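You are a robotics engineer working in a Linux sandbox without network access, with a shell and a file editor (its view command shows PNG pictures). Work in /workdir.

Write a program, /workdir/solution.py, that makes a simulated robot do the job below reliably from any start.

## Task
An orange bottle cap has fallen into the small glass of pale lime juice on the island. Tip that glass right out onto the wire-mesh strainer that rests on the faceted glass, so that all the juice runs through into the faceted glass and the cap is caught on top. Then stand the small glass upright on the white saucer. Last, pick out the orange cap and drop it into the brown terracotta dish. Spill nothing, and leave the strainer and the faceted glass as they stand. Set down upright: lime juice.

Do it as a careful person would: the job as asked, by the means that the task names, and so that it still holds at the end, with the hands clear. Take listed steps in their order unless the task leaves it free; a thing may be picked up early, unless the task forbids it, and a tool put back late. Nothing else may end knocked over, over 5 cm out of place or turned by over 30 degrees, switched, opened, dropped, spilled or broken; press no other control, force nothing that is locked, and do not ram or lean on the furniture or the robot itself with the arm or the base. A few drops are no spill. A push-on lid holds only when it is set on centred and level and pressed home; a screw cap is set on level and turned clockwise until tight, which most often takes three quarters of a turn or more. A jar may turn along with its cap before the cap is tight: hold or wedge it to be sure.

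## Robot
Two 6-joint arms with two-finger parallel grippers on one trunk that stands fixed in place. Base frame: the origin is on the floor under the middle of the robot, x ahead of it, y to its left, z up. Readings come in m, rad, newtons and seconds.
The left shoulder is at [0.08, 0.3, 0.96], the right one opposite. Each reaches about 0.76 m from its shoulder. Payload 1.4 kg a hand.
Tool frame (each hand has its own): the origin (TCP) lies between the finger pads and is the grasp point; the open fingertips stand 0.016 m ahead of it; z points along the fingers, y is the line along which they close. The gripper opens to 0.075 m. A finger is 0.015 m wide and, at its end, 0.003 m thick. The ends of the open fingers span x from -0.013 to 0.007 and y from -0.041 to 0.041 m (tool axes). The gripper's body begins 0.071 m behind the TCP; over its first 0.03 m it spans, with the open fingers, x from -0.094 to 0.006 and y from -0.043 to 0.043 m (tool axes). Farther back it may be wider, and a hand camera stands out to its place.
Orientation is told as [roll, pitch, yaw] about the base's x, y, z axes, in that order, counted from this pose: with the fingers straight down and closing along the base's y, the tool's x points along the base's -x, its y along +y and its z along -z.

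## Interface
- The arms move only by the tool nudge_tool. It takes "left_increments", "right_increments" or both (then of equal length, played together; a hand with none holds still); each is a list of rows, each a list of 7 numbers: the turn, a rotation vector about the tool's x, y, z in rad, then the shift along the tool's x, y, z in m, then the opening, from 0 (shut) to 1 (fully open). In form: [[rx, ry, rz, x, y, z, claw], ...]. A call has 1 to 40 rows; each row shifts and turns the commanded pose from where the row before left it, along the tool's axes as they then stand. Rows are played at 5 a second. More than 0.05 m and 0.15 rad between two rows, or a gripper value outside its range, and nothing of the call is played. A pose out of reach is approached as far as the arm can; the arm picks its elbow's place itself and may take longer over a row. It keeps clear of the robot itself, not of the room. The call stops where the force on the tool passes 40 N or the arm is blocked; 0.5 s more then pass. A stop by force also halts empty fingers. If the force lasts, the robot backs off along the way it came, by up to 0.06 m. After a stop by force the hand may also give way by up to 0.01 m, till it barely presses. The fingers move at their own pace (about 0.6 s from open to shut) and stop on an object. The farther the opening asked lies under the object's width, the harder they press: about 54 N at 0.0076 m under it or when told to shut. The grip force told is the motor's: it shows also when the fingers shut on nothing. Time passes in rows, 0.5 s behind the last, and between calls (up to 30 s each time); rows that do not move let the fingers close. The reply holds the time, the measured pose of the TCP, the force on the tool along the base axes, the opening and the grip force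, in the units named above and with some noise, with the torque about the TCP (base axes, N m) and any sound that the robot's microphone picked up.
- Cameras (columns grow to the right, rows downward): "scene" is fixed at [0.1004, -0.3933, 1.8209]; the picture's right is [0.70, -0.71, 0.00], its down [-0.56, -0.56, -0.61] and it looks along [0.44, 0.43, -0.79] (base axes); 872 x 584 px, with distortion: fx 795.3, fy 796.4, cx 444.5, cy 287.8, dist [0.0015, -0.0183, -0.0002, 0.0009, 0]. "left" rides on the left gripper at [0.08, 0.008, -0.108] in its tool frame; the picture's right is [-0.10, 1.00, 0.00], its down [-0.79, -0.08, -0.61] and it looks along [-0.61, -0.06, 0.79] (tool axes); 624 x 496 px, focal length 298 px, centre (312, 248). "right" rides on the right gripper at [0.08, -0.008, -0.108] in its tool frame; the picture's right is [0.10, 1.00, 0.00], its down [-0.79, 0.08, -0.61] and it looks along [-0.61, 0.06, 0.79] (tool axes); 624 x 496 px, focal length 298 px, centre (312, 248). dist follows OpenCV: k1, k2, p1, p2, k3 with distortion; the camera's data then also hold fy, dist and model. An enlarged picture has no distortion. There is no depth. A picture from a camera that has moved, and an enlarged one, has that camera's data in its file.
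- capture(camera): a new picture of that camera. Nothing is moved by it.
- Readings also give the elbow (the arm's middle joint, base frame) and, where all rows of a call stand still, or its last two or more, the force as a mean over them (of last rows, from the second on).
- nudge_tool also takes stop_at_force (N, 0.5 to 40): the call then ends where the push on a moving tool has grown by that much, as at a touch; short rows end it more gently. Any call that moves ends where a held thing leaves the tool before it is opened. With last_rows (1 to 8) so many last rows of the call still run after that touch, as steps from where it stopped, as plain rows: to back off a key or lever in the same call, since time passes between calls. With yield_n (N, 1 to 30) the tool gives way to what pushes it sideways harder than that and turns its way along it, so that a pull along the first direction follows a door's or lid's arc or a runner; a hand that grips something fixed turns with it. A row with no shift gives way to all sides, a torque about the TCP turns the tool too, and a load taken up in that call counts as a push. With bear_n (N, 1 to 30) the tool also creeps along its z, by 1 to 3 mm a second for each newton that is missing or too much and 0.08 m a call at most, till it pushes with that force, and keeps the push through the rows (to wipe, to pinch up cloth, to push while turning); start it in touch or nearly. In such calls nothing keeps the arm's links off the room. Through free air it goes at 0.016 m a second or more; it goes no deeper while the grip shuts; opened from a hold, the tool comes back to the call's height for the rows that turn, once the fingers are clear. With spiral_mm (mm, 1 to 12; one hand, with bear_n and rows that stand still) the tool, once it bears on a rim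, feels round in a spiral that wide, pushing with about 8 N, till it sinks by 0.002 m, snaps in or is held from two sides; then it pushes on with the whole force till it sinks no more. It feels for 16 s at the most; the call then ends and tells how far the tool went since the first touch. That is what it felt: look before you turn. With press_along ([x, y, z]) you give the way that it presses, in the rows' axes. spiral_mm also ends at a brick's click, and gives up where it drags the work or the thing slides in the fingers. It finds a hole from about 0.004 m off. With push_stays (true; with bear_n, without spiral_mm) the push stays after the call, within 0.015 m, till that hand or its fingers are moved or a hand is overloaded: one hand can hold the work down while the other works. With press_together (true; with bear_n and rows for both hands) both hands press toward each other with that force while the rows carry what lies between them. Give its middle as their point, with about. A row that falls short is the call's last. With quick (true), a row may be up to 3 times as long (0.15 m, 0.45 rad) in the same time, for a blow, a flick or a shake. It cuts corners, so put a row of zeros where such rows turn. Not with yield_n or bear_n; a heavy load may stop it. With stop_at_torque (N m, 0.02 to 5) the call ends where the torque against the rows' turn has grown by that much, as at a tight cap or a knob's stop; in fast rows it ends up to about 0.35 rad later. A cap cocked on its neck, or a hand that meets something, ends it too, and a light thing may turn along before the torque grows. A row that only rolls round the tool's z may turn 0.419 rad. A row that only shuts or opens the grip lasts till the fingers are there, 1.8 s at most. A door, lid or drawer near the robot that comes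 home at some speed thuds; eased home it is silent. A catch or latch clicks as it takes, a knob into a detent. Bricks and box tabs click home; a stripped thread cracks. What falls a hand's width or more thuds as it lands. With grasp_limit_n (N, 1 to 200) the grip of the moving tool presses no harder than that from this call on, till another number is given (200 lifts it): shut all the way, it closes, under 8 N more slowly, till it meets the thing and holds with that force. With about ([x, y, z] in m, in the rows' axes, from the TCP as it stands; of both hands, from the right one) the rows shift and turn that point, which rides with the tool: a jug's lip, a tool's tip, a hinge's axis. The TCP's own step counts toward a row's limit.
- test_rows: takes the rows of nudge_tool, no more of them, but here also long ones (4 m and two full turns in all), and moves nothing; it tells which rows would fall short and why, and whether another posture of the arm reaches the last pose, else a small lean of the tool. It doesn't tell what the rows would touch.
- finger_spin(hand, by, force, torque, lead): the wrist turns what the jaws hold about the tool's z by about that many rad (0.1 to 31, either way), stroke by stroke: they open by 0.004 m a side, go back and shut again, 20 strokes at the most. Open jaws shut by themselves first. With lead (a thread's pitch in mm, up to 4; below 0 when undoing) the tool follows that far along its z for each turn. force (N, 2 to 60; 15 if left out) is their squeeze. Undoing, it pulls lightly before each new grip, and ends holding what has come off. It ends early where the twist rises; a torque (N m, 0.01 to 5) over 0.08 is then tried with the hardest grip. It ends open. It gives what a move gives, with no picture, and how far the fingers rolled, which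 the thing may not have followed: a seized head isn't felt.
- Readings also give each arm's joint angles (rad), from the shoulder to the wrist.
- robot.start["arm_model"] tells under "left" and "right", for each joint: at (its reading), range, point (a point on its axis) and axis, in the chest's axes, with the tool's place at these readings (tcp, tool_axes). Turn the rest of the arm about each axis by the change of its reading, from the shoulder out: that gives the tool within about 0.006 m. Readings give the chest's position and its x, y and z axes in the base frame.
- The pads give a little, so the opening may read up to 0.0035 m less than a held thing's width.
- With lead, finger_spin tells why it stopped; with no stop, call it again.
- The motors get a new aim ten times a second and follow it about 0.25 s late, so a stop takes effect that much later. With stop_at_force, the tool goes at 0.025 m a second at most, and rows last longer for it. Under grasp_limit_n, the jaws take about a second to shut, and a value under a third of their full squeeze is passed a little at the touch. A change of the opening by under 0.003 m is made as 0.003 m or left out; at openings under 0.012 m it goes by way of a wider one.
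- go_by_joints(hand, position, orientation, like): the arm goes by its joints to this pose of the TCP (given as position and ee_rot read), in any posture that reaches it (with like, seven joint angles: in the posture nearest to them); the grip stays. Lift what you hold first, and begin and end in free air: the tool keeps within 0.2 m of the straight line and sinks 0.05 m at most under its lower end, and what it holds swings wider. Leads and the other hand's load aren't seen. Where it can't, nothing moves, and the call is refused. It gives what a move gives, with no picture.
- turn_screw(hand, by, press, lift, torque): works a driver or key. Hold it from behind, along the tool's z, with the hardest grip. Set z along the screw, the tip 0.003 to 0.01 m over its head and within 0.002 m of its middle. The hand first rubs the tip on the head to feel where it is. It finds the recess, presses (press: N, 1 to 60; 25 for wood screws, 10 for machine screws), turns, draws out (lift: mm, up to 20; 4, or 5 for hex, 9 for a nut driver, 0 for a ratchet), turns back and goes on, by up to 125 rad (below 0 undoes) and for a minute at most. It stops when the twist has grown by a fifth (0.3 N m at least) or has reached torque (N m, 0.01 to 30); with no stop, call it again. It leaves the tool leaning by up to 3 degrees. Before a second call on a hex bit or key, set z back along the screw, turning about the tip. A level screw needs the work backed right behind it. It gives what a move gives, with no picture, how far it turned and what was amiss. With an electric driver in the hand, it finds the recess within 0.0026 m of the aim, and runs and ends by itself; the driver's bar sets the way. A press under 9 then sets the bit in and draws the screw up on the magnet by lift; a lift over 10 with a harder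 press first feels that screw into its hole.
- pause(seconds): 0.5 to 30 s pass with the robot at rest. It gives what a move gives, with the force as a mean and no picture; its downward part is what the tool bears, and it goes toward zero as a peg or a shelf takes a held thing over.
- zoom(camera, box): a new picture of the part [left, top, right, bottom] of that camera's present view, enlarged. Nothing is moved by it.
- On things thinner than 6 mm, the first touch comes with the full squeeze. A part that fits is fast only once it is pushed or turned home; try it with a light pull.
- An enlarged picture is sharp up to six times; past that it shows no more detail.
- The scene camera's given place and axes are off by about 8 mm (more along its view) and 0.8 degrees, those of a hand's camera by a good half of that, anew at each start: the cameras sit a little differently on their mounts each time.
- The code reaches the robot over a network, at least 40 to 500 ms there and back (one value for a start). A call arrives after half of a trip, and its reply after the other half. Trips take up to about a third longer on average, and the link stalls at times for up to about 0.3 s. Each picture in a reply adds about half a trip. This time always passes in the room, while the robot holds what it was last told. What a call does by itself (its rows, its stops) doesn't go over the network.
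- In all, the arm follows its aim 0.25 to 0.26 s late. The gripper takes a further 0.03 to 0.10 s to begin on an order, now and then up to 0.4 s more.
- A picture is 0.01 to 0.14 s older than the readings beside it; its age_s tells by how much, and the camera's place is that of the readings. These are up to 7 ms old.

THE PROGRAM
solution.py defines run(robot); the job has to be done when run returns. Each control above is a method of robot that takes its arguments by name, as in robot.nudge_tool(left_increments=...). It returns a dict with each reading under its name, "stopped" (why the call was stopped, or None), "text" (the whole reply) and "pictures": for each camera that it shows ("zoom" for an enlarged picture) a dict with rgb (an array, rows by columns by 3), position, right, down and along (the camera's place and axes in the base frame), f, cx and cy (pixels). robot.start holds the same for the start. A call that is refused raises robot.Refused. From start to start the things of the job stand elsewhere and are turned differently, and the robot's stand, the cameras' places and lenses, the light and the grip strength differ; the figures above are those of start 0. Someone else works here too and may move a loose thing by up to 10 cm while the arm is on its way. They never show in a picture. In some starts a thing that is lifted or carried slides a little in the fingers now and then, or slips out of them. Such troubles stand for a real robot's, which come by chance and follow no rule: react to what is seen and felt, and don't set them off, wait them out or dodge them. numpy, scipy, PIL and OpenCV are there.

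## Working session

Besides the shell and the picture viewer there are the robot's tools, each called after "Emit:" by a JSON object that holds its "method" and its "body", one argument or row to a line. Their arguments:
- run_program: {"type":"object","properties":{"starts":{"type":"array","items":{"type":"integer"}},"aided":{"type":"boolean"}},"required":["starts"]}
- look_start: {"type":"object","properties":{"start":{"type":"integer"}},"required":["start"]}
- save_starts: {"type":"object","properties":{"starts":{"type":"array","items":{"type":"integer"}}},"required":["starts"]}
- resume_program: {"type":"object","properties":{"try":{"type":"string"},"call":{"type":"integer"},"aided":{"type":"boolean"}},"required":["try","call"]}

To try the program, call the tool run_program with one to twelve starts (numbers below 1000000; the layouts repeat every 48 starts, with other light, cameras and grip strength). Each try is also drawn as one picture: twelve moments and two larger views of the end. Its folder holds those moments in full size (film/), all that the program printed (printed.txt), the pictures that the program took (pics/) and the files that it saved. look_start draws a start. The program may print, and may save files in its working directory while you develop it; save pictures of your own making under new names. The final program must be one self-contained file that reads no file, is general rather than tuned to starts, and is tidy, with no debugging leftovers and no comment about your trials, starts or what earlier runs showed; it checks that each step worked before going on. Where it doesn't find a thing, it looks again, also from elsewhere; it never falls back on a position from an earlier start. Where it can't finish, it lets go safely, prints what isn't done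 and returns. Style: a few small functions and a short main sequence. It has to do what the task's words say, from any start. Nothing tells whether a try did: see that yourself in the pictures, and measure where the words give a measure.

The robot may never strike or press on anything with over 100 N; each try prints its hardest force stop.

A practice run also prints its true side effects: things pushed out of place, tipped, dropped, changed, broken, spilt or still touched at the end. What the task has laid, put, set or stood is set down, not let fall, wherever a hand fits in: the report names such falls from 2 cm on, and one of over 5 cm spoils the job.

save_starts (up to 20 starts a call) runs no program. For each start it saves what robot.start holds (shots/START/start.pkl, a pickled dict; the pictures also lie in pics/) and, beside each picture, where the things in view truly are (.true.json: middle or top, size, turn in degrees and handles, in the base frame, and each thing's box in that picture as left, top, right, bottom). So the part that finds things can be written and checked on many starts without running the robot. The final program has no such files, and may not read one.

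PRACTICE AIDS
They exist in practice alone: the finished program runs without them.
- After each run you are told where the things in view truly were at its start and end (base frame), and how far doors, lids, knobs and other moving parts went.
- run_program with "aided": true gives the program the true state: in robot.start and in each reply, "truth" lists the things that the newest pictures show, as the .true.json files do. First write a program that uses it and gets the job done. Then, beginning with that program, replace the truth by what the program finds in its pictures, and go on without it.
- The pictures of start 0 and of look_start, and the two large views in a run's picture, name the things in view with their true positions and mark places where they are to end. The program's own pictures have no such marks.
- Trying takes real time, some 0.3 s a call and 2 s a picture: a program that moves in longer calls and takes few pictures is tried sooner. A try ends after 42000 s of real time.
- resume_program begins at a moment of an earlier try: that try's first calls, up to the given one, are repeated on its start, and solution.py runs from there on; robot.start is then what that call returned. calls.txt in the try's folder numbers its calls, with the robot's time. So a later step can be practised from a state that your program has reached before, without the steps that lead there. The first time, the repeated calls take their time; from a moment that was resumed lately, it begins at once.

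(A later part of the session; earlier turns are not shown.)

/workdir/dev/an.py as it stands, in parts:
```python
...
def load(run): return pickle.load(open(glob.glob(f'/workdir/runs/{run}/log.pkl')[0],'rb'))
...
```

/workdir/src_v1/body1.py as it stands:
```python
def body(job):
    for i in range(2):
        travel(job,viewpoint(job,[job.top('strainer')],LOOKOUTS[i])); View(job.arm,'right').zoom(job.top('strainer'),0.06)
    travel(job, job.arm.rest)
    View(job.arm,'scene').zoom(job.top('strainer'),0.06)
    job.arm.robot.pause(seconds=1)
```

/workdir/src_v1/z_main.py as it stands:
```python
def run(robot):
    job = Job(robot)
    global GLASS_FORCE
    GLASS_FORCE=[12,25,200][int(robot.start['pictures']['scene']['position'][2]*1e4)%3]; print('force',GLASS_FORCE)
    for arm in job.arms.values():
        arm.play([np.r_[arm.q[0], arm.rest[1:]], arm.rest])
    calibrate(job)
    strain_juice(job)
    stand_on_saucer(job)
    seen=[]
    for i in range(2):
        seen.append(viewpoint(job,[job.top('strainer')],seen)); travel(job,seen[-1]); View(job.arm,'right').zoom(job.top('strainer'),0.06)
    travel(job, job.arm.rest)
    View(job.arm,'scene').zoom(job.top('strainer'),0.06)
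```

```bash
cd /workdir/src; cat d_work.py e_look.py
```

```text
# ------------------------------------------------------------------ the workplace

MARGIN = 0.025
SLAB = 0.035
# Kinds of posture to look from: near and far, with the wrist straight, bent and rolled.
LOOKOUTS = [(0, -0.2, 1.3, 1.1, 0, -1.5), (0, -0.3, 1.6, 1.2, 0, 0), (0, 0.1, 1.4, 0.6, -0.5, 1.5),
            (0, 0.6, 0.7, 1.0, 0, 0), (0, 0.8, 0.7, 0.5, 0.6, -1.7), (0, 0.3, 1.7, -0.2, 0.5, -1.7)]
HAND_BALLS = hand_balls()
GLASS_POINTS = circles((0.028, 0.072), (0.029, 0.05), (0.03, 0.025), (0.024, 0), count=12)

# A hold on the glass: the fingers' pitch and their height over its foot.
Hold = namedtuple("Hold", "pitch height")
AHEAD = 0.004  # the held glass's middle lies this far ahead of the TCP


def beyond(out, up):
    """The distance from a solid, given the distances beyond its side and above its top."""
    return np.where((out > 0) & (up > 0), np.hypot(out, up), np.maximum(out, up))


def glass_in_hand(hold):
    """The foot and the axes of the held glass, in tool axes."""
    axes = aim(hold.pitch).T
    return axes @ [AHEAD, 0, -hold.height], axes


class Job:
    """What is known about the island and the things on it, as the working arm measures them."""

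    def __init__(self, robot):
        self.arms = {side: Arm(robot, side) for side in BASES}
        self.arm = self.arms["right"]
        self.calibrated = False
        self.table = 0.92
        self.edge = 0.0, X  # the island's top lies where point @ edge[1] > edge[0]
        self.spots = {}     # where each thing stands, with z = 0
        self.handle = 0.0   # the bearing of the strainer's handle
        self.hold = None    # while the glass is held: the hold on it
        self.pickup = None  # the posture just above the place that the glass was taken from
        self.pinch = None   # while the cap is held: its middle, in tool axes

    def foot(self, name):
        on_saucer = name == "glass" and norm(self.spots[name] - self.spots.get("saucer", np.inf)) < 0.04
        return self.spots[name] + (self.table + on_saucer * THINGS["saucer"].floor) * Z

    def top(self, name):
        return self.foot(name) + THINGS[name].height * Z

    def floor(self, name):
        """The middle of a thing's hollow floor. The strainer's lies a little toward its handle."""
        return self.foot(name) + turn(Z, self.handle) @ [0.0015 * (name == "strainer"), 0, THINGS[name].floor]

    def distance(self, points, ignore=()):
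        """From each point to the island or the nearest thing on it."""
        gaps = [beyond(self.edge[0] - points @ self.edge[1], points[..., 2] - self.table)]
        for name in self.spots.keys() - set(ignore):
            thing, offset = THINGS[name], points - self.floor(name)
            out, up = norm(offset[..., :2]), offset[..., 2] + thing.floor - thing.height - 0.004
            gaps += [beyond(np.maximum(out - thing.radius, thing.bore - out), up),
                     beyond(out - thing.radius, offset[..., 2])]
        if "strainer" in self.spots:
            along, offset = turn(Z, self.handle)[:, 0], points - self.top("strainer")
            gaps.append(norm(offset - np.clip(offset @ along, 0.05, 0.136)[..., None] * along) - 0.009)
        return np.min(gaps, 0)

    def room(self, q, hold=None, pinch=None, ignore=(), width=OPEN):
        """The least distance of the hand, the wrist and what is held from their surroundings."""
        balls = HAND_BALLS
        if hold:
            balls = np.vstack([balls, np.pad(placed(GLASS_POINTS, *glass_in_hand(hold)), [(0, 0), (0, 2)])])
        if pinch is not None:
            balls = np.vstack([balls, [*pinch, 0.019, 0]])
        points = balls[:, :3] + np.multiply.outer(width / 2, np.outer(balls[:, 4], Y))
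        hand = self.distance(placed(points, *self.arm.pose(q)), ignore) - balls[:, 3]
        wrist, link = forward(q)[3:]
        motors = placed(grid([0, -0.035, -0.07], [0], [0, LINK]), self.arm.base + wrist, link)
        return np.minimum(hand.min(-1), self.distance(motors).min(-1) - 0.04)


def detours(arm, q):
    """Postures raised, drawn back, stepped aside and pitched from a given one."""
    position, axes = arm.pose(q)
    plane = turn(Z, q[0])
    changes = grid([0, -0.04, -0.12], [0, -0.06, 0.06], [0, 0.04, 0.08, 0.14], [0, -0.3, 0.3])
    found = arm.solve(position + changes[:, :3] @ plane.T, turn(plane[:, 1], changes[:, 3]) @ axes)
    return np.vstack([q, found[arm.leeway(found) > 0]])


def travel(job, goal):
    """Move to a posture along a short way that is clear and keeps a held glass upright."""
    arm, start = job.arm, job.arm.q
    load = dict(hold=job.hold, pinch=job.pinch, width=arm.width)
    ends = [(q, job.room(q, **load)) for q in (start, goal)]

    def length(a, b):
        return norm((a - b) * [0.5, 0.4, 0.3, 0.2, 0.15, 0.08])

    def clear(a, b):
        path = np.linspace(a, b, 20)
        need = np.min([np.minimum(room - 0.002 + 0.1 * length(path, q), MARGIN) for q, room in ends], 0)
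        good = job.room(path, **load) > need
        if job.hold:
            good &= arm.pose(path)[1][..., 2, :] @ glass_in_hand(job.hold)[1][:, 2] > np.cos(32 * DEG)
        return good.all(0)

    outs, ins = detours(arm, start), detours(arm, goal)
    outs, ins = outs[clear(start, outs)], ins[clear(goal, ins)]
    outs, ins = np.repeat(outs, len(ins), 0), np.tile(ins, (len(outs), 1))
    order = np.argsort(sum(length(a, b) + norm(forward(a)[0] - forward(b)[0])
                           for a, b in ((start, outs), (outs, ins), (ins, goal))))
    for batch in np.array_split(order, len(order) // 60 + 1):
        for best in batch[clear(outs[batch], ins[batch])]:
            arm.play([outs[best], ins[best]], 0.6 if arm.opening == 0 else 1.0)
            return arm.settle(goal, 0.003, 3)
    raise Trouble("there is no clear way for the arm")


def viewpoint(job, points, like):
    """A posture of the given kind from which the hand's camera looks down on the points."""
    arm, points = job.arm, np.array(points)[:, None]
    q = np.random.default_rng(0).normal(like, [0.6, 0.12, 0.12, 0.25, 0.25, 0.25], (6000, 6))
    q[:, [4, 5]] *= -np.sign(arm.base[1])
    position, axes = arm.pose(q)
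    lens = position + axes @ [0.08, 0, -0.108]
    sight = points - lens
    right, down, along = np.einsum("knj,nji->ikn", sight, axes @ turn(Y, -37.6 * DEG) @ turn(Z, 90 * DEG))
    framed = (abs(right) + 0.06 < 0.95 * along) & (0.06 - down < 0.8 * along) & (down + 0.03 < -0.1 * along)
    worth = (framed * np.clip(-unit(sight)[..., 2] - 0.2, 0, 0.45) / np.maximum(norm(sight), 0.3)).sum(0)
    safe = ((np.minimum(position, lens)[:, 2] > job.table + 0.16) & (lens[:, 0] > 0.22) & (arm.leeway(q) > 0.03)
            & ((norm((position - points)[..., :2]).min(0) < 0.15) | (norm((position - arm.base)[:, :2]) < 0.5)))
    return next(q[i] for i in np.argsort(-(worth + 1) * safe) if job.room(q[i]) > 1.5 * MARGIN)


def withdraw(job):
    """Take the arm out of the scene camera's way."""
    travel(job, job.pickup if job.hold else job.arm.rest)


# ------------------------------------------------------------------ finding things

def search(job, view, name):
    """Look for a thing in a view and note its spot. Gives a sighting: close-up, name, place in it."""
    thing = THINGS[name]
    middles, reach = ([job.top(name)], 0.2) if name in job.spots else (list(BASES.values()), 0.8)
    tiles = [tile for tile in grid(span(0.25, 0.1) + 0.58, span(0.6, 0.1) - 0.05, [job.table + thing.height])
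             if norm(tile - middles).min() < reach and view.local(tile)[2] > 0.1]
    found = sorted((view.match(thing, view.match(thing, tile, 0.052)[1], 0.004, 0.04) for tile in tiles),
                   key=lambda match: -match[0])
    for score, place in found[:3]:
        if score > 0.2 and view.shows(place):
            close = view.zoom(place, 0.15 if name == "strainer" else 0.1)
            score, place = close.match(thing, place, 0.006, 0.04)
            if score > 0.36 and (name != "strainer" or close.wires(place, BEARINGS).max() > 0.17):
                job.spots[name] = close.level(place - close.place, job.table + thing.height) * [1, 1, 0]
                job.spots[name] = close.level(place - close.place, job.top(name)[2]) * [1, 1, 0]
                return close, name, close.local(place)
    return None


def look_around(job, likely):
    """One view after another: the scene camera's, then the free hand's from several sides."""
    yield View(job.arm, "scene")
    withdraw(job)
    yield View(job.arm, "scene")
    if not job.hold:
        for count, point in enumerate([*likely, *likely, *grid([0.48, 0.66], [-0.35, -0.1, 0.15], [job.table])]):
            travel(job, viewpoint(job, [point], LOOKOUTS[count % 3]))
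            yield View(job.arm, job.arm.side)


def locate(job, name):
    for view in look_around(job, [job.top(name)] if name in job.spots else []):
        if sighting := search(job, view, name):
            return sighting
    raise Trouble(f"the {name} is nowhere to be seen")


def still_there(job, name):
    for camera in ("scene", job.arm.side):
        view = View(job.arm, camera)
        if view.shows(job.top(name)):
            if view.zoom(job.top(name), 0.1).match(THINGS[name], job.top(name), 0.002, 0.004)[0] > 0.25:
                return True
    return False


def survey(job):
    """Find again whatever no longer shows where it stood."""
    view = View(job.arm, "scene")
    for name in list(job.spots):
        if view.match(THINGS[name], job.top(name), 0.002, 0.004)[0] < 0.3:
            locate(job, name)


def approach(job, name, plan):
    """Go to the start of the postures planned at a thing, and plan anew if it has been moved."""
    for _ in range(3):
        way, before = plan(), job.spots[name]
        if way is None:
            raise Trouble(f"the {name} is out of reach")
        travel(job, way[0])
        if still_there(job, name):
            return way
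        withdraw(job)
        locate(job, name)
        if norm(job.spots[name] - before) < 0.004:
            travel(job, way[0])
            return way
    raise Trouble(f"the {name} does not stay put")


def fingertip_rays(views):
    """Towards the open fingertips, in camera axes: they alone are dark in every picture."""
    view = views[0]
    brightest = np.max([each.data["rgb"][..., 1] for each in views], 0)
    rays = []
    for column, row in view.pixels(placed(FINGERTIPS, *view.tool)).astype(int) - [50, 40]:
        window = brightest[row:row + 80, column:column + 100]
        patches = cv2.connectedComponents(cv2.threshold(window, 0, 1, cv2.THRESH_BINARY_INV | cv2.THRESH_OTSU)[1])[1]
        rows, columns = np.nonzero(patches == np.bincount(patches[patches > 0]).argmax())
        rays.append(view.ray((column + columns[rows <= rows.min() + 1].mean(), row + rows.min())) @ view.axes)
    return np.array(rays)


def adjust(job, sightings, hand_view, tips=None):
    """Fit the errors, the island's height and the things' places to (view, name, seen) sightings."""
    names, views = list(job.spots), {hand_view, *(view for view, _, _ in sightings)}
    usual = np.concatenate(USUAL_ERRORS)

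    def misfit(x):
        *errors, rest = np.split(x, np.cumsum([len(part) for part in USUAL_ERRORS]))
        job.arm.errors, job.table = Errors(*errors), rest[0]
        job.spots = {name: np.r_[xy, 0] for name, xy in zip(names, rest[1:].reshape(-1, 2))}
        for view in views:
            view.correct(job.arm.errors)
        parts = [x[:len(usual)] / usual, [(job.table - 0.92) / 0.015]]
        for view, name, seen in sightings:
            expected = view.local(job.top(name))
            parts += [(unit(expected) * norm(seen) - seen) / 0.0005, [(norm(expected) / norm(seen) - 1) / 0.01]]
        if tips is not None:
            parts += list((unit(hand_view.local(placed(FINGERTIPS, *hand_view.tool))) - tips) / 0.002)
        return np.concatenate(parts)

    guess = np.concatenate([*job.arm.errors, [job.table], *(job.spots[name][:2] for name in names)])
    return misfit(least_squares(misfit, guess, loss="soft_l1", f_scale=1.5, x_scale=0.01, ftol=1e-4).x)


def find_edge(job, views):
    """The island's near edge. From in front of the island, its outline is the slab's lower side."""
    offset, angle = grid(np.arange(0.1, 0.65, 0.003), span(50 * DEG, 0.7 * DEG)).T
    axes = turn(Z, angle)
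    nearest = np.min([axes[..., 0] @ spot for spot in job.spots.values()], 0) - offset
    offset, axes = (part[(nearest > 0.02) & (nearest < 0.22)] for part in (offset, axes))
    line = placed(grid([0], span(0.45, 0.02), [job.table]), offset[:, None] * axes[..., 0], axes)
    scores = sum(view.contrast("beige", line - SLAB * Z * (axes[..., 0] @ view.place < offset)[:, None, None],
                               -axes[:, None, :, 0], 0.005) for view in views)
    job.edge = offset[scores.argmax()], axes[scores.argmax(), :, 0]


def calibrate(job):
    """Find the things, and measure the arm's and the cameras' errors against them."""
    scene = View(job.arm, "scene")
    job.spots, job.calibrated = {}, False
    fixed = [locate(job, name) for name in THINGS]

    def sight(view, reach):
        matches = {name: view.match(THINGS[name], job.top(name), reach, reach + 0.005)
                   for name in job.spots if view.shows(job.top(name))}
        return [(view, name, view.local(place)) for name, (score, place) in matches.items() if score > 0.38]

    views, sightings = [], []
    for like in LOOKOUTS:
        travel(job, viewpoint(job, [job.top(name) for name in ("strainer", *job.spots)], like))
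        views.append(View(job.arm, job.arm.side))
        sightings += sight(views[-1], 0.05 if len(sightings) < 6 else 0.02)
        adjust(job, fixed + sightings, views[0])
    tips = fingertip_rays(views)
    adjust(job, fixed + sightings, views[0], tips)
    for view in views:
        view.correct(job.arm.errors)
    sightings = [each for view in views for each in sight(view, 0.006)]
    misfit = adjust(job, fixed + sightings, views[0], tips)
    if len(sightings) < 8 or np.percentile(abs(misfit), 80) > 3:
        raise Trouble("the cameras do not agree on where things stand")
    scene.correct(job.arm.errors)
    find_edge(job, [scene, *views])
    job.handle = BEARINGS[np.argmax(sum(view.wires(job.top("strainer"), BEARINGS) for view in (fixed[0][0], *views)))]
    job.calibrated = True


def choose_arm(job, worth, bonus):
    """Change over to the other arm if its worth for what comes next is higher by over the bonus."""
    working, values = job.arm, {}
    for job.arm in job.arms.values():
        values[job.arm] = worth() + bonus * (job.arm is working)
    job.arm = working
    if max(values.values()) > values[working]:
        withdraw(job)
        job.arm = max(values, key=values.get)
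        calibrate(job)
```

```bash
cd /workdir/src; cat f_glass.py
```

```text
# ------------------------------------------------------------------ the glass

HOLDS = [Hold(pitch * DEG, height) for pitch, height in
         [(10, 0.033), (15, 0.033), (5, 0.033), (20, 0.033), (40, 0.033), (35, 0.036), (45, 0.036),
          (31, 0.045), (28, 0.052), (25, 0.058), (23, 0.062), (20, 0.063)]]
# Ways to pour, best first: the last tilt in degrees, the lip's height over the ring, and how far
# it stays short of the ring's middle.
POURS = [(130, 0.01, 0), (120, 0.01, 0), (120, 0.01, 0.005), (120, 0.016, 0.005), (114, 0.016, 0.005),
         (120, 0.023, 0.006), (114, 0.023, 0.008), (114, 0.032, 0.008)]
RING_HEIGHT = 0.0315  # over the floor of the strainer
GLASS_WIDTH, GLASS_FORCE = 0.058, 25


def way_in(job, foot, hold):
    """Postures from a stand-off to a hold on a glass at `foot`, and last the lifted one."""
    arm = job.arm
    steep, high = max(hold.pitch, min(hold.pitch + 25 * DEG, 35 * DEG) * (hold.height < 0.04)), max(hold.height, 0.048)
    back, up, pitch = np.transpose([(0.065, high + 0.04, steep), (0.03, high + 0.015, steep), (0, high, steep),
                                    (0, (high + hold.height) / 2, (steep + hold.pitch) / 2),
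                                    (0, hold.height, hold.pitch), (0, hold.height + 0.025, hold.pitch)])
    aside = span(50 * DEG, 5 * DEG)
    yaw = bearing(foot - arm.base) + aside
    q = arm.solve(placed(np.c_[-back - AHEAD, 0 * up, up], foot, turn(Z, yaw)), aim(pitch, yaw[:, None]))
    room = job.room(q, ignore=["glass"]).min(1)
    good = (arm.leeway(q).min(1) > 0) & (room > 0.008)
    return q[np.argmax(good + np.minimum(room, 0.02) - 0.01 * abs(aside))] if good.any() else None


def take_glass(job, hold):
    arm = job.arm
    way = approach(job, "glass", lambda: way_in(job, job.foot("glass"), hold))
    arm.follow(way[:-1], 0.5)
    arm.settle(way[-2])
    arm.grip(0, GLASS_FORCE)
    if abs(arm.width - GLASS_WIDTH) > 0.006:
        raise Trouble("the fingers missed the glass")
    job.hold, job.pickup = hold, way[-1]
    del job.spots["glass"]
    arm.play([way[-1]], 0.2)
    arm.settle(way[-1], 0.003, 2)


def set_down(job, way):
    """Lower the held glass along the way in, let go, and draw the hand back."""
    arm, low = job.arm, job.arm.raised(way[-2], -0.002)
    arm.play([low], 0.15)
    arm.settle(low, tries=2)
    job.spots["glass"], job.hold = arm.pose()[0] * [1, 1, 0], None
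    arm.grip(OPEN)
    arm.play(way[-3::-1], 0.5)
    withdraw(job)
    locate(job, "glass")


def put_aside(job):
    """Stand the held glass on a free place near the island's edge, where any hold can take it."""
    offset, inward = job.edge
    along = np.cross(Z, inward)
    for shift in sorted(span(0.3, 0.02), key=abs):
        foot = (offset + 0.085) * inward + (job.arm.pose(job.pickup)[0] @ along + shift) * along + job.table * Z
        ways = [way_in(job, foot, hold) for hold in (job.hold, HOLDS[0])]
        if job.distance(foot + 0.08 * Z) > 0.07 and all(way is not None for way in ways):
            travel(job, ways[0][-1])
            return set_down(job, ways[0])
    raise Trouble("there is no free place for the glass")


def fetch_glass(job, suits):
    """Get the glass into a hold that suits what comes next, setting it aside to change holds."""
    for _ in range(3):
        if job.hold and suits(job.hold):
            return
        if job.hold:
            put_aside(job)
        holds = [hold for hold in HOLDS if way_in(job, job.foot("glass"), hold) is not None]
        if not holds:
            break
        take_glass(job, next(filter(suits, holds), holds[0]))
    raise Trouble("the glass cannot be taken in a suitable hold")


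def plan_pour(job, hold, pours):
    """Postures that tip the glass about its lip, held low over the strainer, and last a raised one."""
    arm, ring = job.arm, job.floor("strainer") + RING_HEIGHT * Z
    toward, lip_side = grid(span(np.pi, 6 * DEG), span(120 * DEG, 6 * DEG)).T[..., None]
    lip_to_tcp = [-AHEAD, 0, hold.height] - turn(Z, lip_side) @ [0.027, 0, 0.072]
    for most, lift, nearer in pours:
        tilts = np.r_[20, 40, 55, 68, 80, 92, np.linspace(100, most, 4), most]
        heights = lift + np.interp(tilts, [20, 40, 55, 75, 90, 110], [0.08, 0.05, 0.03, 0.012, 0.003, 0])
        heights[-1] += 0.025
        backs = np.interp(tilts, [55, 100], [0.01, 0.017 + 0.15 * lift])
        lips = placed(np.c_[-backs, 0 * backs, heights], ring - nearer * unit(ring - arm.base), turn(Z, toward[:, 0]))
        glass = turn(Z, toward) @ turn(Y, tilts * DEG) @ turn(Z, -lip_side)
        q = arm.solve(lips + (glass @ lip_to_tcp[..., None])[..., 0], glass @ aim(hold.pitch))
        q = q[arm.leeway(q).min(1) > 0]
        if len(q):
            hand, load = (job.room(q, held, ignore=["glass"], width=GLASS_WIDTH).min(1) for held in (None, hold))
            good = (hand > 0.009) & (load > 0.005)
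            if good.any():
                return q[np.argmax(good + np.minimum(hand, 0.03) + 0.03 * np.minimum(arm.leeway(q).min(1), 0.3))]
    return None


def pour_rank(job):
    """The place in POURS of the best pour that the arm can do."""
    if job.hold or any(way_in(job, job.foot("glass"), hold) is not None for hold in HOLDS):
        for rank, pour in enumerate(POURS):
            if any(plan_pour(job, hold, [pour]) is not None for hold in HOLDS[:3]):
                return rank
    return len(POURS) + 2


def strain_juice(job):
    if not job.hold:
        choose_arm(job, lambda: -pour_rank(job), 2)
    arm, pours = job.arm, POURS[:max(pour_rank(job), 1) + 1]
    fetch_glass(job, lambda hold: plan_pour(job, hold, pours) is not None)
    pour = approach(job, "strainer", lambda: plan_pour(job, job.hold, pours))
    arm.follow(pour[:3], 0.5)
    arm.follow(pour[2:6], 0.2)
    arm.follow(pour[5:-1], 0.15)
    arm.robot.pause(seconds=3)
    arm.play(pour[-1:], 0.2)
    arm.play(pour[1::-1], 0.6)
    withdraw(job)
    if cap_near(View(arm, "scene"), job.floor("strainer") + CAP_RADIUS * Z) is None:
        if (View(arm, arm.side).zoom(arm.pose()[0], 0.035).layers["orange"] > 1).mean() > 0.02:
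            raise Trouble("the cap is still in the glass")
        print("The cap is not to be seen on the strainer.")


def way_to_saucer(job, hold):
    """The way in to the saucer's middle or, at full stretch, to a little short of it."""
    floor = job.floor("saucer")
    ways = (way_in(job, floor - short * unit(floor - job.arm.base), hold) for short in (0, 0.012 * (hold == HOLDS[-1])))
    return next((way[::-1] for way in ways if way is not None), None)


def stand_on_saucer(job):
    def suits(hold):
        return way_to_saucer(job, hold) is not None

    if job.hold and not suits(job.hold):
        put_aside(job)
    if not job.hold:
        choose_arm(job, lambda: any(map(suits, HOLDS)), 0)
    fetch_glass(job, suits)
    set_down(job, approach(job, "saucer", lambda: way_to_saucer(job, job.hold))[::-1])
    locate(job, "saucer")
    if norm(job.spots["glass"] - job.spots["saucer"]) > 0.022:
        raise Trouble("the glass does not stand in the middle of the saucer")
```

```bash
cd /workdir/src; cat g_cap.py z_main.py dbg.py
```

```text
# ------------------------------------------------------------------ the cap

CAP_RADIUS, CAP_LENGTH, CAP_FORCE = 0.0155, 0.0235, 10
CAP_RIMS = circles((CAP_RADIUS, -CAP_LENGTH / 2), (CAP_RADIUS, CAP_LENGTH / 2), count=24)
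Cap = namedtuple("Cap", "middle axis")
Pinch = namedtuple("Pinch", "margin q width held")


def cap_near(view, point):
    """Roughly where a close-up of a point shows the cap, or None."""
    if view.shows(point):
        view = view.zoom(point, 0.06)
        if (patch := view.orange_patch(point, 0.04)) is not None:
            return view.level(view.ray(patch.mean(0)), point[2])
    return None


def spot_cap(job, first):
    """Roughly where the cap lies: in the thing named, in the strainer or the dish, or on the island."""
    likely = [job.floor(name) + CAP_RADIUS * Z for name in dict.fromkeys([first, "strainer", "dish"])]
    low = job.foot("strainer") + CAP_RADIUS * Z
    for view in look_around(job, likely[:1]):
        patch = view.orange_patch(low, 0.55)
        stray = [] if patch is None else [view.level(view.ray(patch.mean(0)), low[2])]
        for point in likely + [point for point in stray if norm(point - list(BASES.values())).min() < 0.72]:
            if (place := cap_near(view, point)) is not None:
                return place
    raise Trouble("the cap is nowhere to be seen")


def fit_cap(job, views, guess):
    """The cap's middle and axis, fitted to its outlines, of which the strainer's ring may hide parts."""
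    ring, sides = job.floor("strainer") + RING_HEIGHT * Z, circles((1, 0), count=32)[:, :2].T
    caught = guess[2] > job.table + 0.05
    outlines = []
    for view in views:
        if (patch := view.orange_patch(guess, 0.035)) is not None:
            crossings = np.array([view.level(view.ray(pixel), ring[2]) for pixel in patch[(patch @ sides).argmax(0)]])
            outlines.append((view, (patch @ sides).max(0), caught & (norm(crossings - ring) > 0.0275)))
    if not outlines:
        raise Trouble("the cap is not in plain view")

    def worth(x):
        rims = placed(CAP_RIMS, x[:, :3], aim(x[:, 3], x[:, 4]))
        cost = abs(rims[..., 2].min(1) - (job.floor("strainer")[2] if caught else job.table)) / 0.005
        for view, seen, hidden in outlines:
            gaps = ((view.pixels(rims) @ sides).max(1) - seen) / view.scale(guess)
            cost += (np.log1p(abs(gaps) / 0.0005) * np.where(gaps < 0, 2, ~hidden)).mean(1)
        return -cost - np.minimum(abs(x[:, 3]), 0.25)

    fits = [optimise(worth, [*guess, pitch, 0], [0.003, 0.003, 0.002, 0.05 + pitch / 3, 1.5]) for pitch in (0, 1)]
    x = max(fits, key=lambda fit: fit[0])[1]
    return Cap(x[:3], aim(*x[3:])[:, 2])


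def measure_cap(job):
    guess = spot_cap(job, "strainer")
    scene = View(job.arm, "scene").zoom(guess, 0.06)
    travel(job, viewpoint(job, [guess], LOOKOUTS[4]))
    return fit_cap(job, [scene, View(job.arm, job.arm.side).zoom(guess, 0.06)], guess)


def hand_pose(job, point, x):
    """Joints, position and axes for parameters: offset from a point, pitch, yaw aside, roll."""
    position = point + x[..., :3]
    axes = aim(x[..., 3], bearing(point - job.arm.base) + x[..., 4]) @ turn(Z, x[..., 5])
    return job.arm.solve(position, axes), position, axes


def plan_pinch(job, cap):
    """The pinch on the cap with the widest margin: beside it, around the fingers and in depth."""
    def judge(x):
        q, position, axes = hand_pose(job, cap.middle, x)
        held = np.einsum("...i,...ij->...j", cap.middle - position, axes)
        skew = np.arccos(abs(axes[..., 1] @ cap.axis))
        beside = (x[..., 6] - CAP_LENGTH * np.cos(skew)) / 2 - CAP_RADIUS * np.sin(skew) - abs(held[..., 1])
        short = beyond(np.maximum(held[..., 0] - 0.006, held @ [-0.78, 0, 0.62] - 0.014), held[..., 2] - 0.015)
        bite = np.interp(skew / DEG, [0, 25, 50], [0.01, 0.007, 0.003]) - short
        narrow = 0.031 - x[..., 6] / 2 - abs(held[..., 1])
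        margin = np.min([beside, bite, narrow, job.room(q, width=x[..., 6]) + 0.001], 0)
        return Pinch(np.minimum(margin, 0.007) - 0.002 * np.sin(2 * skew) - 0.02 * axes[..., 2, 1]**2
                     + 0.1 * np.minimum(job.arm.leeway(q), 0), q, x[..., 6], held * [1, 0, 1])

    spread = [0.006, 0.006, 0.006, 0.4, 0.5, 0.8, 0.005]
    return judge(optimise(lambda x: judge(x).margin - 0.05 * x[:, 6], [0, 0, 0.012, 0.8, 0, 0, 0.04], spread)[1])


def plan_release(job, floor, held):
    """Postures above and low over a floor, for letting go of the cap within 2 cm of its middle."""
    def worth(x):
        q, position, axes = hand_pose(job, floor, x)
        offset = position + axes @ held - floor
        faults = [0.006 - job.room(q, pinch=held, width=0.042), -0.1 * job.arm.leeway(q),
                  norm(offset[:, :2]) - 0.02, 0.05 * (abs(axes[:, 2, 1]) - 0.6)]
        return -offset[:, 2] - 0.5 * norm(offset[:, :2]) - 0.02 * axes[:, 2, 1]**2 - 20 * np.maximum(faults, 0).sum(0)

    value, x = optimise(worth, [0, 0, 0.05, 0.6, 0, 0], [0.015, 0.015, 0.015, 0.4, 0.3, 0.5])
    q = hand_pose(job, floor, x)[0]
    return [job.arm.raised(q, 0.07), q] if value > -0.06 else None


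def take_cap(job):
    def worth():
        pinch = plan_pinch(job, cap)
        return min(pinch.margin, 0.004) - 0.005 * (plan_release(job, job.floor("dish"), pinch.held) is None)

    arm, cap = job.arm, measure_cap(job)
    choose_arm(job, worth, 0.0005)
    if job.arm is not arm:
        arm, cap = job.arm, measure_cap(job)
    pinch = plan_pinch(job, cap)
    if pinch.margin < -0.008:
        raise Trouble("the cap is out of reach")
    above, hover = arm.raised(pinch.q, 0.065), arm.raised(pinch.q, 0.025)
    travel(job, above)
    arm.grip(pinch.width)
    arm.follow([above, hover], 0.4)
    arm.settle(hover, 0.001)
    arm.follow([hover, pinch.q], 0.2)
    arm.settle(pinch.q, tries=2)
    arm.grip(0, CAP_FORCE)
    arm.play([hover], 0.2)
    arm.play([above], 0.4)
    if not 0.018 < arm.width < 0.04:
        raise Trouble("the fingers missed the cap")
    job.pinch = pinch.held


def release_cap(job, way):
    arm = job.arm
    if arm.width < 0.018:
        raise Trouble("the cap is no longer in the fingers")
    arm.follow(way, 0.4)
    arm.settle(way[1], 0.003, 2)
    arm.grip(max(arm.width + 0.008, 0.042))
    job.pinch = None
    arm.play(way[:1], 0.4)
    arm.grip(OPEN)
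    withdraw(job)


def move_cap(job):
    if job.pinch is None:
        take_cap(job)
    release_cap(job, approach(job, "dish", lambda: plan_release(job, job.floor("dish"), job.pinch)))
    locate(job, "dish")
    if norm(spot_cap(job, "dish") - job.floor("dish")) > 0.04:
        raise Trouble("the cap is not in the dish")


# ------------------------------------------------------------------ the job

STEPS = {"strain the juice": strain_juice, "stand the glass on the saucer": stand_on_saucer,
         "put the cap in the dish": move_cap}


def recover(job):
    """After trouble: see whether the hand still holds its load, and get clear."""
    arm = job.arm
    arm.read(arm.robot.pause(seconds=1))
    if job.hold and abs(arm.width - GLASS_WIDTH) > 0.008:
        job.spots["glass"], job.hold = arm.pose()[0] * [1, 1, 0], None
    if arm.width < 0.018:
        job.pinch = None
    if not job.hold and job.pinch is None:
        arm.grip(min(arm.width + 0.012, OPEN))
        arm.play([arm.raised(arm.q, 0.07)], 0.4)
        arm.grip(OPEN)
    withdraw(job)


def attempt(job, step, tries=5):
    for count in range(tries):
        try:
            if count:
                recover(job)
            if not job.calibrated:
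                calibrate(job)
            survey(job)
            step(job)
            return True
        except Trouble as trouble:
            print(f"Trouble: {trouble}.")
    return False


def run(robot):
    job, left = Job(robot), list(STEPS)
    for arm in job.arms.values():
        arm.play([np.r_[arm.q[0], arm.rest[1:]], arm.rest])
    while left and attempt(job, STEPS[left[0]]):
        left.pop(0)
    if left:
        print("Not done: " + "; ".join(left) + ".")


# ======== dev only
import pickle, traceback, time, sys
np.set_printoptions(precision=1, suppress=True, linewidth=200)
LOG=[]; TR={}; JOB=[]; OUT=open('dbg.txt','w'); NCALL=[0,0.0]
def P(*a): print('[%d %.0fs]'%tuple(NCALL),*a,file=OUT,flush=True)
def plain(o): return {a:tuple(b) if isinstance(b,tuple) else b for a,b in vars(o).items() if a not in('arm','arms','scene','robot')}
class Proxy:
    def __init__(s,r): s._r=r; TR.update({x['name']:x for x in r.start.get('truth') or []})
    def __getattr__(s,n):
        f=getattr(s._r,n)
        if n in('start','Refused'): return f
        def g(**k):
            r=f(**k); NCALL[0]+=1; NCALL[1]=r.get('t',NCALL[1]); T={x['name']:x for x in r.get('truth') or []}; TR.update(T)
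            j=JOB[0]; st=[fr.name for fr in traceback.extract_stack() if fr.name not in('w','g','run','<module>','send','__init__')][-4:]
            extra=[l for l in r['text'].split('\n') if not l.startswith(('left','right','chest','t:'))]
            if n=='nudge_tool' and (r['stopped'] or extra): P('REPLY',r['stopped'],extra,st)
            LOG.append(dict(n=NCALL[0],call=n,kw=k,t=NCALL[1],truth=T,stack=st,reply={a:b for a,b in r.items() if a not in('truth','text')},
              state=pickle.dumps((plain(j),j.arm.side,{k_:plain(m) for k_,m in j.arms.items()}))))
            return r
        return g
_init=Job.__init__
def init(s,r): JOB.append(s); _init(s,r)
Job.__init__=init
def wrap(name,show=lambda r,*a,**k:r):
    f=globals()[name]
    def w(*a,**k):
        t=time.process_time()
        try: r=f(*a,**k)
        except Trouble as e: P(name,'TROUBLE',e); raise
        try: P(name,*[x for x in a if isinstance(x,str)],show(r,*a,**k))
        except Exception as e: P(name,'dbg',repr(e))
        return r
    globals()[name]=w
def capinfo(c,j):
    o='at %s axis %d el %d'%((c.middle-j.foot('strainer'))*1e3,bearing(c.axis)/DEG%180,np.arcsin(abs(c.axis[2]))/DEG)
    if 'bottle cap' in TR: t=TR['bottle cap']; o+=' true %s axis %d tilt %d'%((np.array(t['centre'])-TR['faceted glass']['centre']+0.045*Z)*1e3,(t['yaw']+90)%180,t['tilt'])
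    return o
def pininfo(p,j,c):
    R=j.arm.pose(p.q)[1]; return '%s margin %.1f w %.1f held %s pitch %d tilt %d skew %d'%(j.arm.side,p.margin*1e3,p.width*1e3,p.held*1e3,np.arcsin(-R[2,2])/DEG,np.arcsin(R[2,1])/DEG,np.arccos(abs(R[:,1]@c.axis))/DEG)
for n_,s_ in dict(still_there=None,take_glass=lambda r,j,*a,**k:(round(j.hold.pitch/DEG),j.arm.width),set_down=None,put_aside=None,strain_juice=None,stand_on_saucer=None,pour_rank=None,recover=None,
  take_cap=lambda r,j:j.arm.width,release_cap=None,measure_cap=lambda r,j,*a:capinfo(r,j),plan_pinch=pininfo,spot_cap=lambda r,j,*a:(r-j.foot('strainer'))*1e3,
  search=lambda r,*a:bool(r),adjust=lambda r,j,s,*a:(len(s),float(abs(r).max().round(1)),float(r.std().round(2))),
  calibrate=lambda r,j:(j.arm.side,str(np.concatenate(j.arm.errors)*1000),'%.4f edge %.3f %d hdl %d'%(j.table,j.spots['glass']@j.edge[1]-j.edge[0],bearing(j.edge[1])/DEG,j.handle/DEG))).items():
    if n_ in globals(): wrap(n_,*([s_] if s_ else []))
for k_,f_ in STEPS.items(): STEPS[k_]=globals()[f_.__name__]
_run=run
def run(robot):
    try: _run(Proxy(robot))
    except Exception: P('CRASH',' '.join(traceback.format_exc().split())[-330:]); print('CRASH',traceback.format_exc().strip().split('\n')[-1])
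    pickle.dump(LOG,open('log.pkl','wb'))
```

```bash
cd /workdir; ls runs | tr '\n' ' '; echo; cat dev/an.py dev/an4.py dev/rep.py; ls runs/021_start28; cat runs/021_start28/printed.txt | head -20; df -h /workdir | tail -1
```

```text
004_start7 005_start11 006_start10 006_start11 006_start18 006_start31 007_start0 007_start14 007_start23 007_start3 007_start40 007_start44 007_start45 007_start9 010_start2 011_start0 011_start10 011_start2 011_start23 011_start24 011_start26 011_start44 011_start9 012_start9 013_start9 014_start9 015_start9 016_start9 017_start0 017_start15 017_start2 017_start26 017_start33 017_start43 017_start46 017_start5 018_start9 019_start9 020_start9 021_start1 021_start12 021_start20 021_start28 021_start29 021_start36 021_start39 021_start44 
import sys,pickle,glob
from sol import *
np.set_printoptions(precision=1, suppress=True, linewidth=200)
def load(run): return pickle.load(open(glob.glob(f'/workdir/runs/{run}/log.pkl')[0],'rb'))
def job_of(e,robot=None):
    d,side,arms=pickle.loads(e['state']); j=Job.__new__(Job); vars(j).update(d); j.arms={}
    for s,v in arms.items():
        a=j.arms[s]=Arm.__new__(Arm); vars(a).update(v); a.errors=Errors(*a.errors); a.robot=robot
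        if s+'_position' in e['reply']: a.read(e['reply'])
    j.arm=j.arms[side]; j.hold=j.hold and Hold(*j.hold); return j
class Rep:
    def __init__(s,e): s.e=e
    def capture(s,**k): return s.e['reply']
    zoom=capture
def view_of(e,j=None):
    j0=job_of(e,Rep(e)); v=View(j0.arm,e['kw']['camera'],e['kw'].get('box'))
    if j: v.correct(j.arm.errors)
    return v
def trace(run,a=0,b=9999):
    L=load(run); TR={}
    for i,e in enumerate(L):
        TR.update(e['truth']); j=job_of(e)
        if not a<=e['n']<=b or e['call'] in('capture','zoom') or 'strainer' not in j.spots or 'faceted glass' not in TR: continue
        if i+1<len(L): j.arm.slack=job_of(L[i+1]).arm.slack
        F=np.array(TR['faceted glass']['centre'])-0.045*Z; p,R=j.arm.pose(); T=e['truth']; o='%d %.0fs %s w%.1f'%(e['n'],e['t'],'/'.join(x[:6] for x in e['stack'][-2:]),j.arm.width*1e3)
        if 'lime juice glass' in T:
            g=T['lime juice glass']; o+=' G %s tilt %d'%(((g['centre']-F)*1e3).round().astype(int),g['tilt'])
            if j.hold:
                f,A=glass_in_hand(j.hold); c=p+R@(f+0.036*A[:,2])-j.foot('strainer')
                o+=' err %s %d'%(((g['centre']-F-c)*1e3).round().astype(int),g['tilt']-round(np.arccos(R[2]@A[:,2])/DEG))
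        if 'bottle cap' in T: o+=' cap %s %d'%(((T['bottle cap']['centre']-F)*1e3).round().astype(int),T['bottle cap']['tilt'])
        print(o)
if __name__=='__main__': trace(sys.argv[1],*map(int,sys.argv[2:]))
from an import *
def slips(run):
    L=load(run); TR={}; o=[]; last=None
    for i,e in enumerate(L):
        TR.update(e['truth']); j=job_of(e); T=e['truth']
        if e['call']!='nudge_tool' or not j.hold or 'lime juice glass' not in T or j.arm.width>0.07: continue
        if i+1<len(L): j.arm.slack=job_of(L[i+1]).arm.slack
        F=np.array(TR['faceted glass']['centre'])-0.045*Z; p,R=j.arm.pose(); g=T['lime juice glass']
        f,A=glass_in_hand(j.hold); c=p+R@(f+0.036*A[:,2])-j.foot('strainer'); d=(g['centre']-F-c)*1e3; dt=g['tilt']-round(np.arccos(R[2]@A[:,2])/DEG)
        if last is None or norm(d-last)>2.5: o.append('t%d:%d,%d,%d,%d°w%.1f'%(g['tilt'],*d.round(),dt,j.arm.width*1e3)); last=d
    c=TR['bottle cap']; print(run[4:],' '.join(o),'| cap',((c['centre']-F)*1e3).round(),c['tilt'])
if __name__=='__main__':
    for r in sorted(glob.glob('../runs/'+sys.argv[1]+'*')): slips(r[8:])
import sys,glob,re
skip=('adjust','spot_cap','set_down','pour_rank','put_aside','strain_juice None','stand_on_saucer None','release_cap None','recover None')+tuple(sys.argv[2:])
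for r in sorted(glob.glob('/workdir/runs/'+sys.argv[1]+'*')):
    print('==',r[14:])
    for l in open(r+'/dbg.txt'):
        if 'TROUBLE' not in l and (any(k in l for k in skip) or l.strip().endswith('True')): continue
        print(re.sub(r"'\[.*\]', ",'',re.sub(r' \d+s\]',']',l.rstrip()))[:380 if 'CRASH' in l else 150])
calls.txt
dbg.txt
film
film.png
log.pkl
pics
printed.txt
solution.py
Trouble: stopped in row 4 (right hand): the held thing left the tool; the commanded pose is now the measured one.
Trouble: stopped in row 9 (right hand): the held thing left the tool; the commanded pose is now the measured one.
Trouble: the fingers missed the cap.
Trouble: the fingers missed the cap.
Trouble: the fingers missed the cap.
Trouble: the fingers missed the cap.
Trouble: the fingers missed the cap.
Not done: put the cap in the dish.
/dev/vda        252G  4.7G   77G   6% /
```

```bash
cd /workdir; cat src/mkres.py src/body1.py src/body2.py src/loop.py src/ed.py; python3 - <<'E'
import pickle
L=pickle.load(open('runs/021_start28/log.pkl','rb'))
for e in L:
    if e['truth']:
        for k,v in e['truth'].items(): print(k,v)
        break
E
```

```text
# usage: mkres.py bodyfile run:call ...   -> builds solution.py that restores the job and runs body(job)
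import sys,pickle,base64,os
os.system('sh /workdir/src/build.sh'); sys.path.insert(0,'/workdir/dev')
from an import *
S=[]
for a in sys.argv[2:]:
    run,n=a.split(':'); L=load(run); i=[k for k,e in enumerate(L) if e['n']==int(n)][0]
    k=max(k for k in range(i+1) if 'right_position' in L[k]['reply'])
    S.append((np.r_[L[k]['reply']['right_position'],L[k]['reply']['left_position']],L[min(i+1,len(L)-1)]['state'],int(n)))
open('/workdir/solution.py','a').write('''
import base64
STATES=pickle.loads(base64.b64decode(%r))
%s
def _run(robot):
    job=Job(robot); here=np.r_[robot.start['right_position'],robot.start['left_position']]
    _,st,NCALL[0]=min(STATES,key=lambda s:norm(s[0]-here)); d,side,arms=pickle.loads(st); vars(job).update(d)
    for s,v in arms.items():
        a=job.arms[s]; vars(a).update(v); a.errors=Errors(*a.errors); a.read(robot.start)
    job.arm=job.arms[side]; job.hold=job.hold and Hold(*job.hold); body(job)
'''%(base64.b64encode(pickle.dumps(S)),open(sys.argv[1]).read()))
def body(job):
    job.calibrated=True; withdraw(job); attempt(job,move_cap,3)
def body(job):
    arm=job.arm; pour=plan_pour(job,job.hold,POURS); play=Arm.play
    def slow(s,w,speed=1):
        for q in w:
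            for k in np.linspace(arm.q,q,6)[1:]: play(s,[k],speed)
    Arm.play=slow
    travel(job,pour[0]); Arm.play=play
    for i in range(4): withdraw(job); travel(job,pour[0])
_mc=move_cap; LEFT=[3]
def practice(job):
    global choose_arm
    rng=np.random.default_rng(NCALL[0])
    while LEFT[0]>0:
        LEFT[0]-=1; take_cap(job); choose_arm=lambda *a:0; arm=job.arm
        q=arm.q+[0,0,0,0,rng.uniform(-.7,.7),0]; p,R=arm.pose(q); t=job.floor('strainer')+[*rng.normal(size=2)*0.003,0.052]-R@job.pinch
        for k in range(8):
            q=arm.solve(t,turn(R[:,1],-0.06*k)@R)
            if arm.leeway(q)>0 and job.room(q)>0.005: arm.play([q],.4); arm.settle(q,.002,3); break
        else: arm.play([arm.raised(arm.q,-0.025)],.3)
        arm.grip(OPEN); job.pinch=None; withdraw(job); survey(job)
    _mc(job)
STEPS["put the cap in the dish"]=practice
def sub(f,a,b,n=1):
    s=open('/workdir/src/'+f).read(); assert s.count(a)>=1,(f,a); assert n==0 or s.count(a)==n,(f,a,s.count(a)); open('/workdir/src/'+f,'w').write(s.replace(a,b))
def fn(f,name,new):
    import re
    s=open('/workdir/src/'+f).read(); m=re.search(r'^( *)def %s\(.*?\n(?=\n+(?:\1|)[^ \n]|\n*\Z)'%name,s,re.S|re.M); assert m,(f,name)
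    open('/workdir/src/'+f,'w').write(s[:m.start()]+new.strip('\n')+'\n'+s[m.end():])
lime juice glass {'name': 'lime juice glass', 'centre': [0.567, -0.148, 0.959], 'size': [0.059, 0.058, 0.072], 'yaw': -87.0, 'tilt': 0, 'foot_top_z': [0.923, 0.995]}
faceted glass {'name': 'faceted glass', 'centre': [0.663, 0.021, 0.968], 'size': [0.084, 0.082, 0.09], 'yaw': 28.0, 'tilt': 0, 'foot_top_z': [0.923, 1.013]}
salt saucer {'name': 'salt saucer', 'top': [0.7, -0.274, 0.929], 'size': [0.07, 0.07], 'yaw': 0.0}
terracotta dish {'name': 'terracotta dish', 'centre': [0.58, 0.177, 0.942], 'size': [0.094, 0.092, 0.039], 'yaw': -142.0, 'tilt': 0, 'foot_top_z': [0.923, 0.962]}
saucer {'name': 'saucer', 'centre': [0.7, -0.274, 0.933], 'size': [0.15, 0.148, 0.02], 'yaw': 0.0, 'tilt': 0, 'foot_top_z': [0.923, 0.943]}
right island unit drawer {'name': 'right island unit drawer', 'centre': [0.754, -0.519, 0.786], 'handles': [[0.523, -0.531, 0.803]], 'moves': 'slides', 'axis': [-1.0, -0.05, 0.0], 'now': 0.0, 'shut_open': [0.0, 0.475]}
tea strainer {'name': 'tea strainer', 'centre': [0.622, 0.047, 1.014], 'size': [0.184, 0.065, 0.047], 'yaw': -32.0, 'tilt': 14, 'foot_top_z': [0.969, 1.059], 'handles': [[0.587, 0.069, 1.014]]}
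right middle island unit door {'name': 'right middle island unit door', 'centre': [0.533, -0.094, 0.515], 'handles': [[0.495, 0.012, 0.754]], 'moves': 'turns', 'axis': [0.0, 0.0, 1.0], 'pivot': [0.532, -0.237, 0.514], 'now': 0.0, 'shut_open': [0.0, 108.0]}
```

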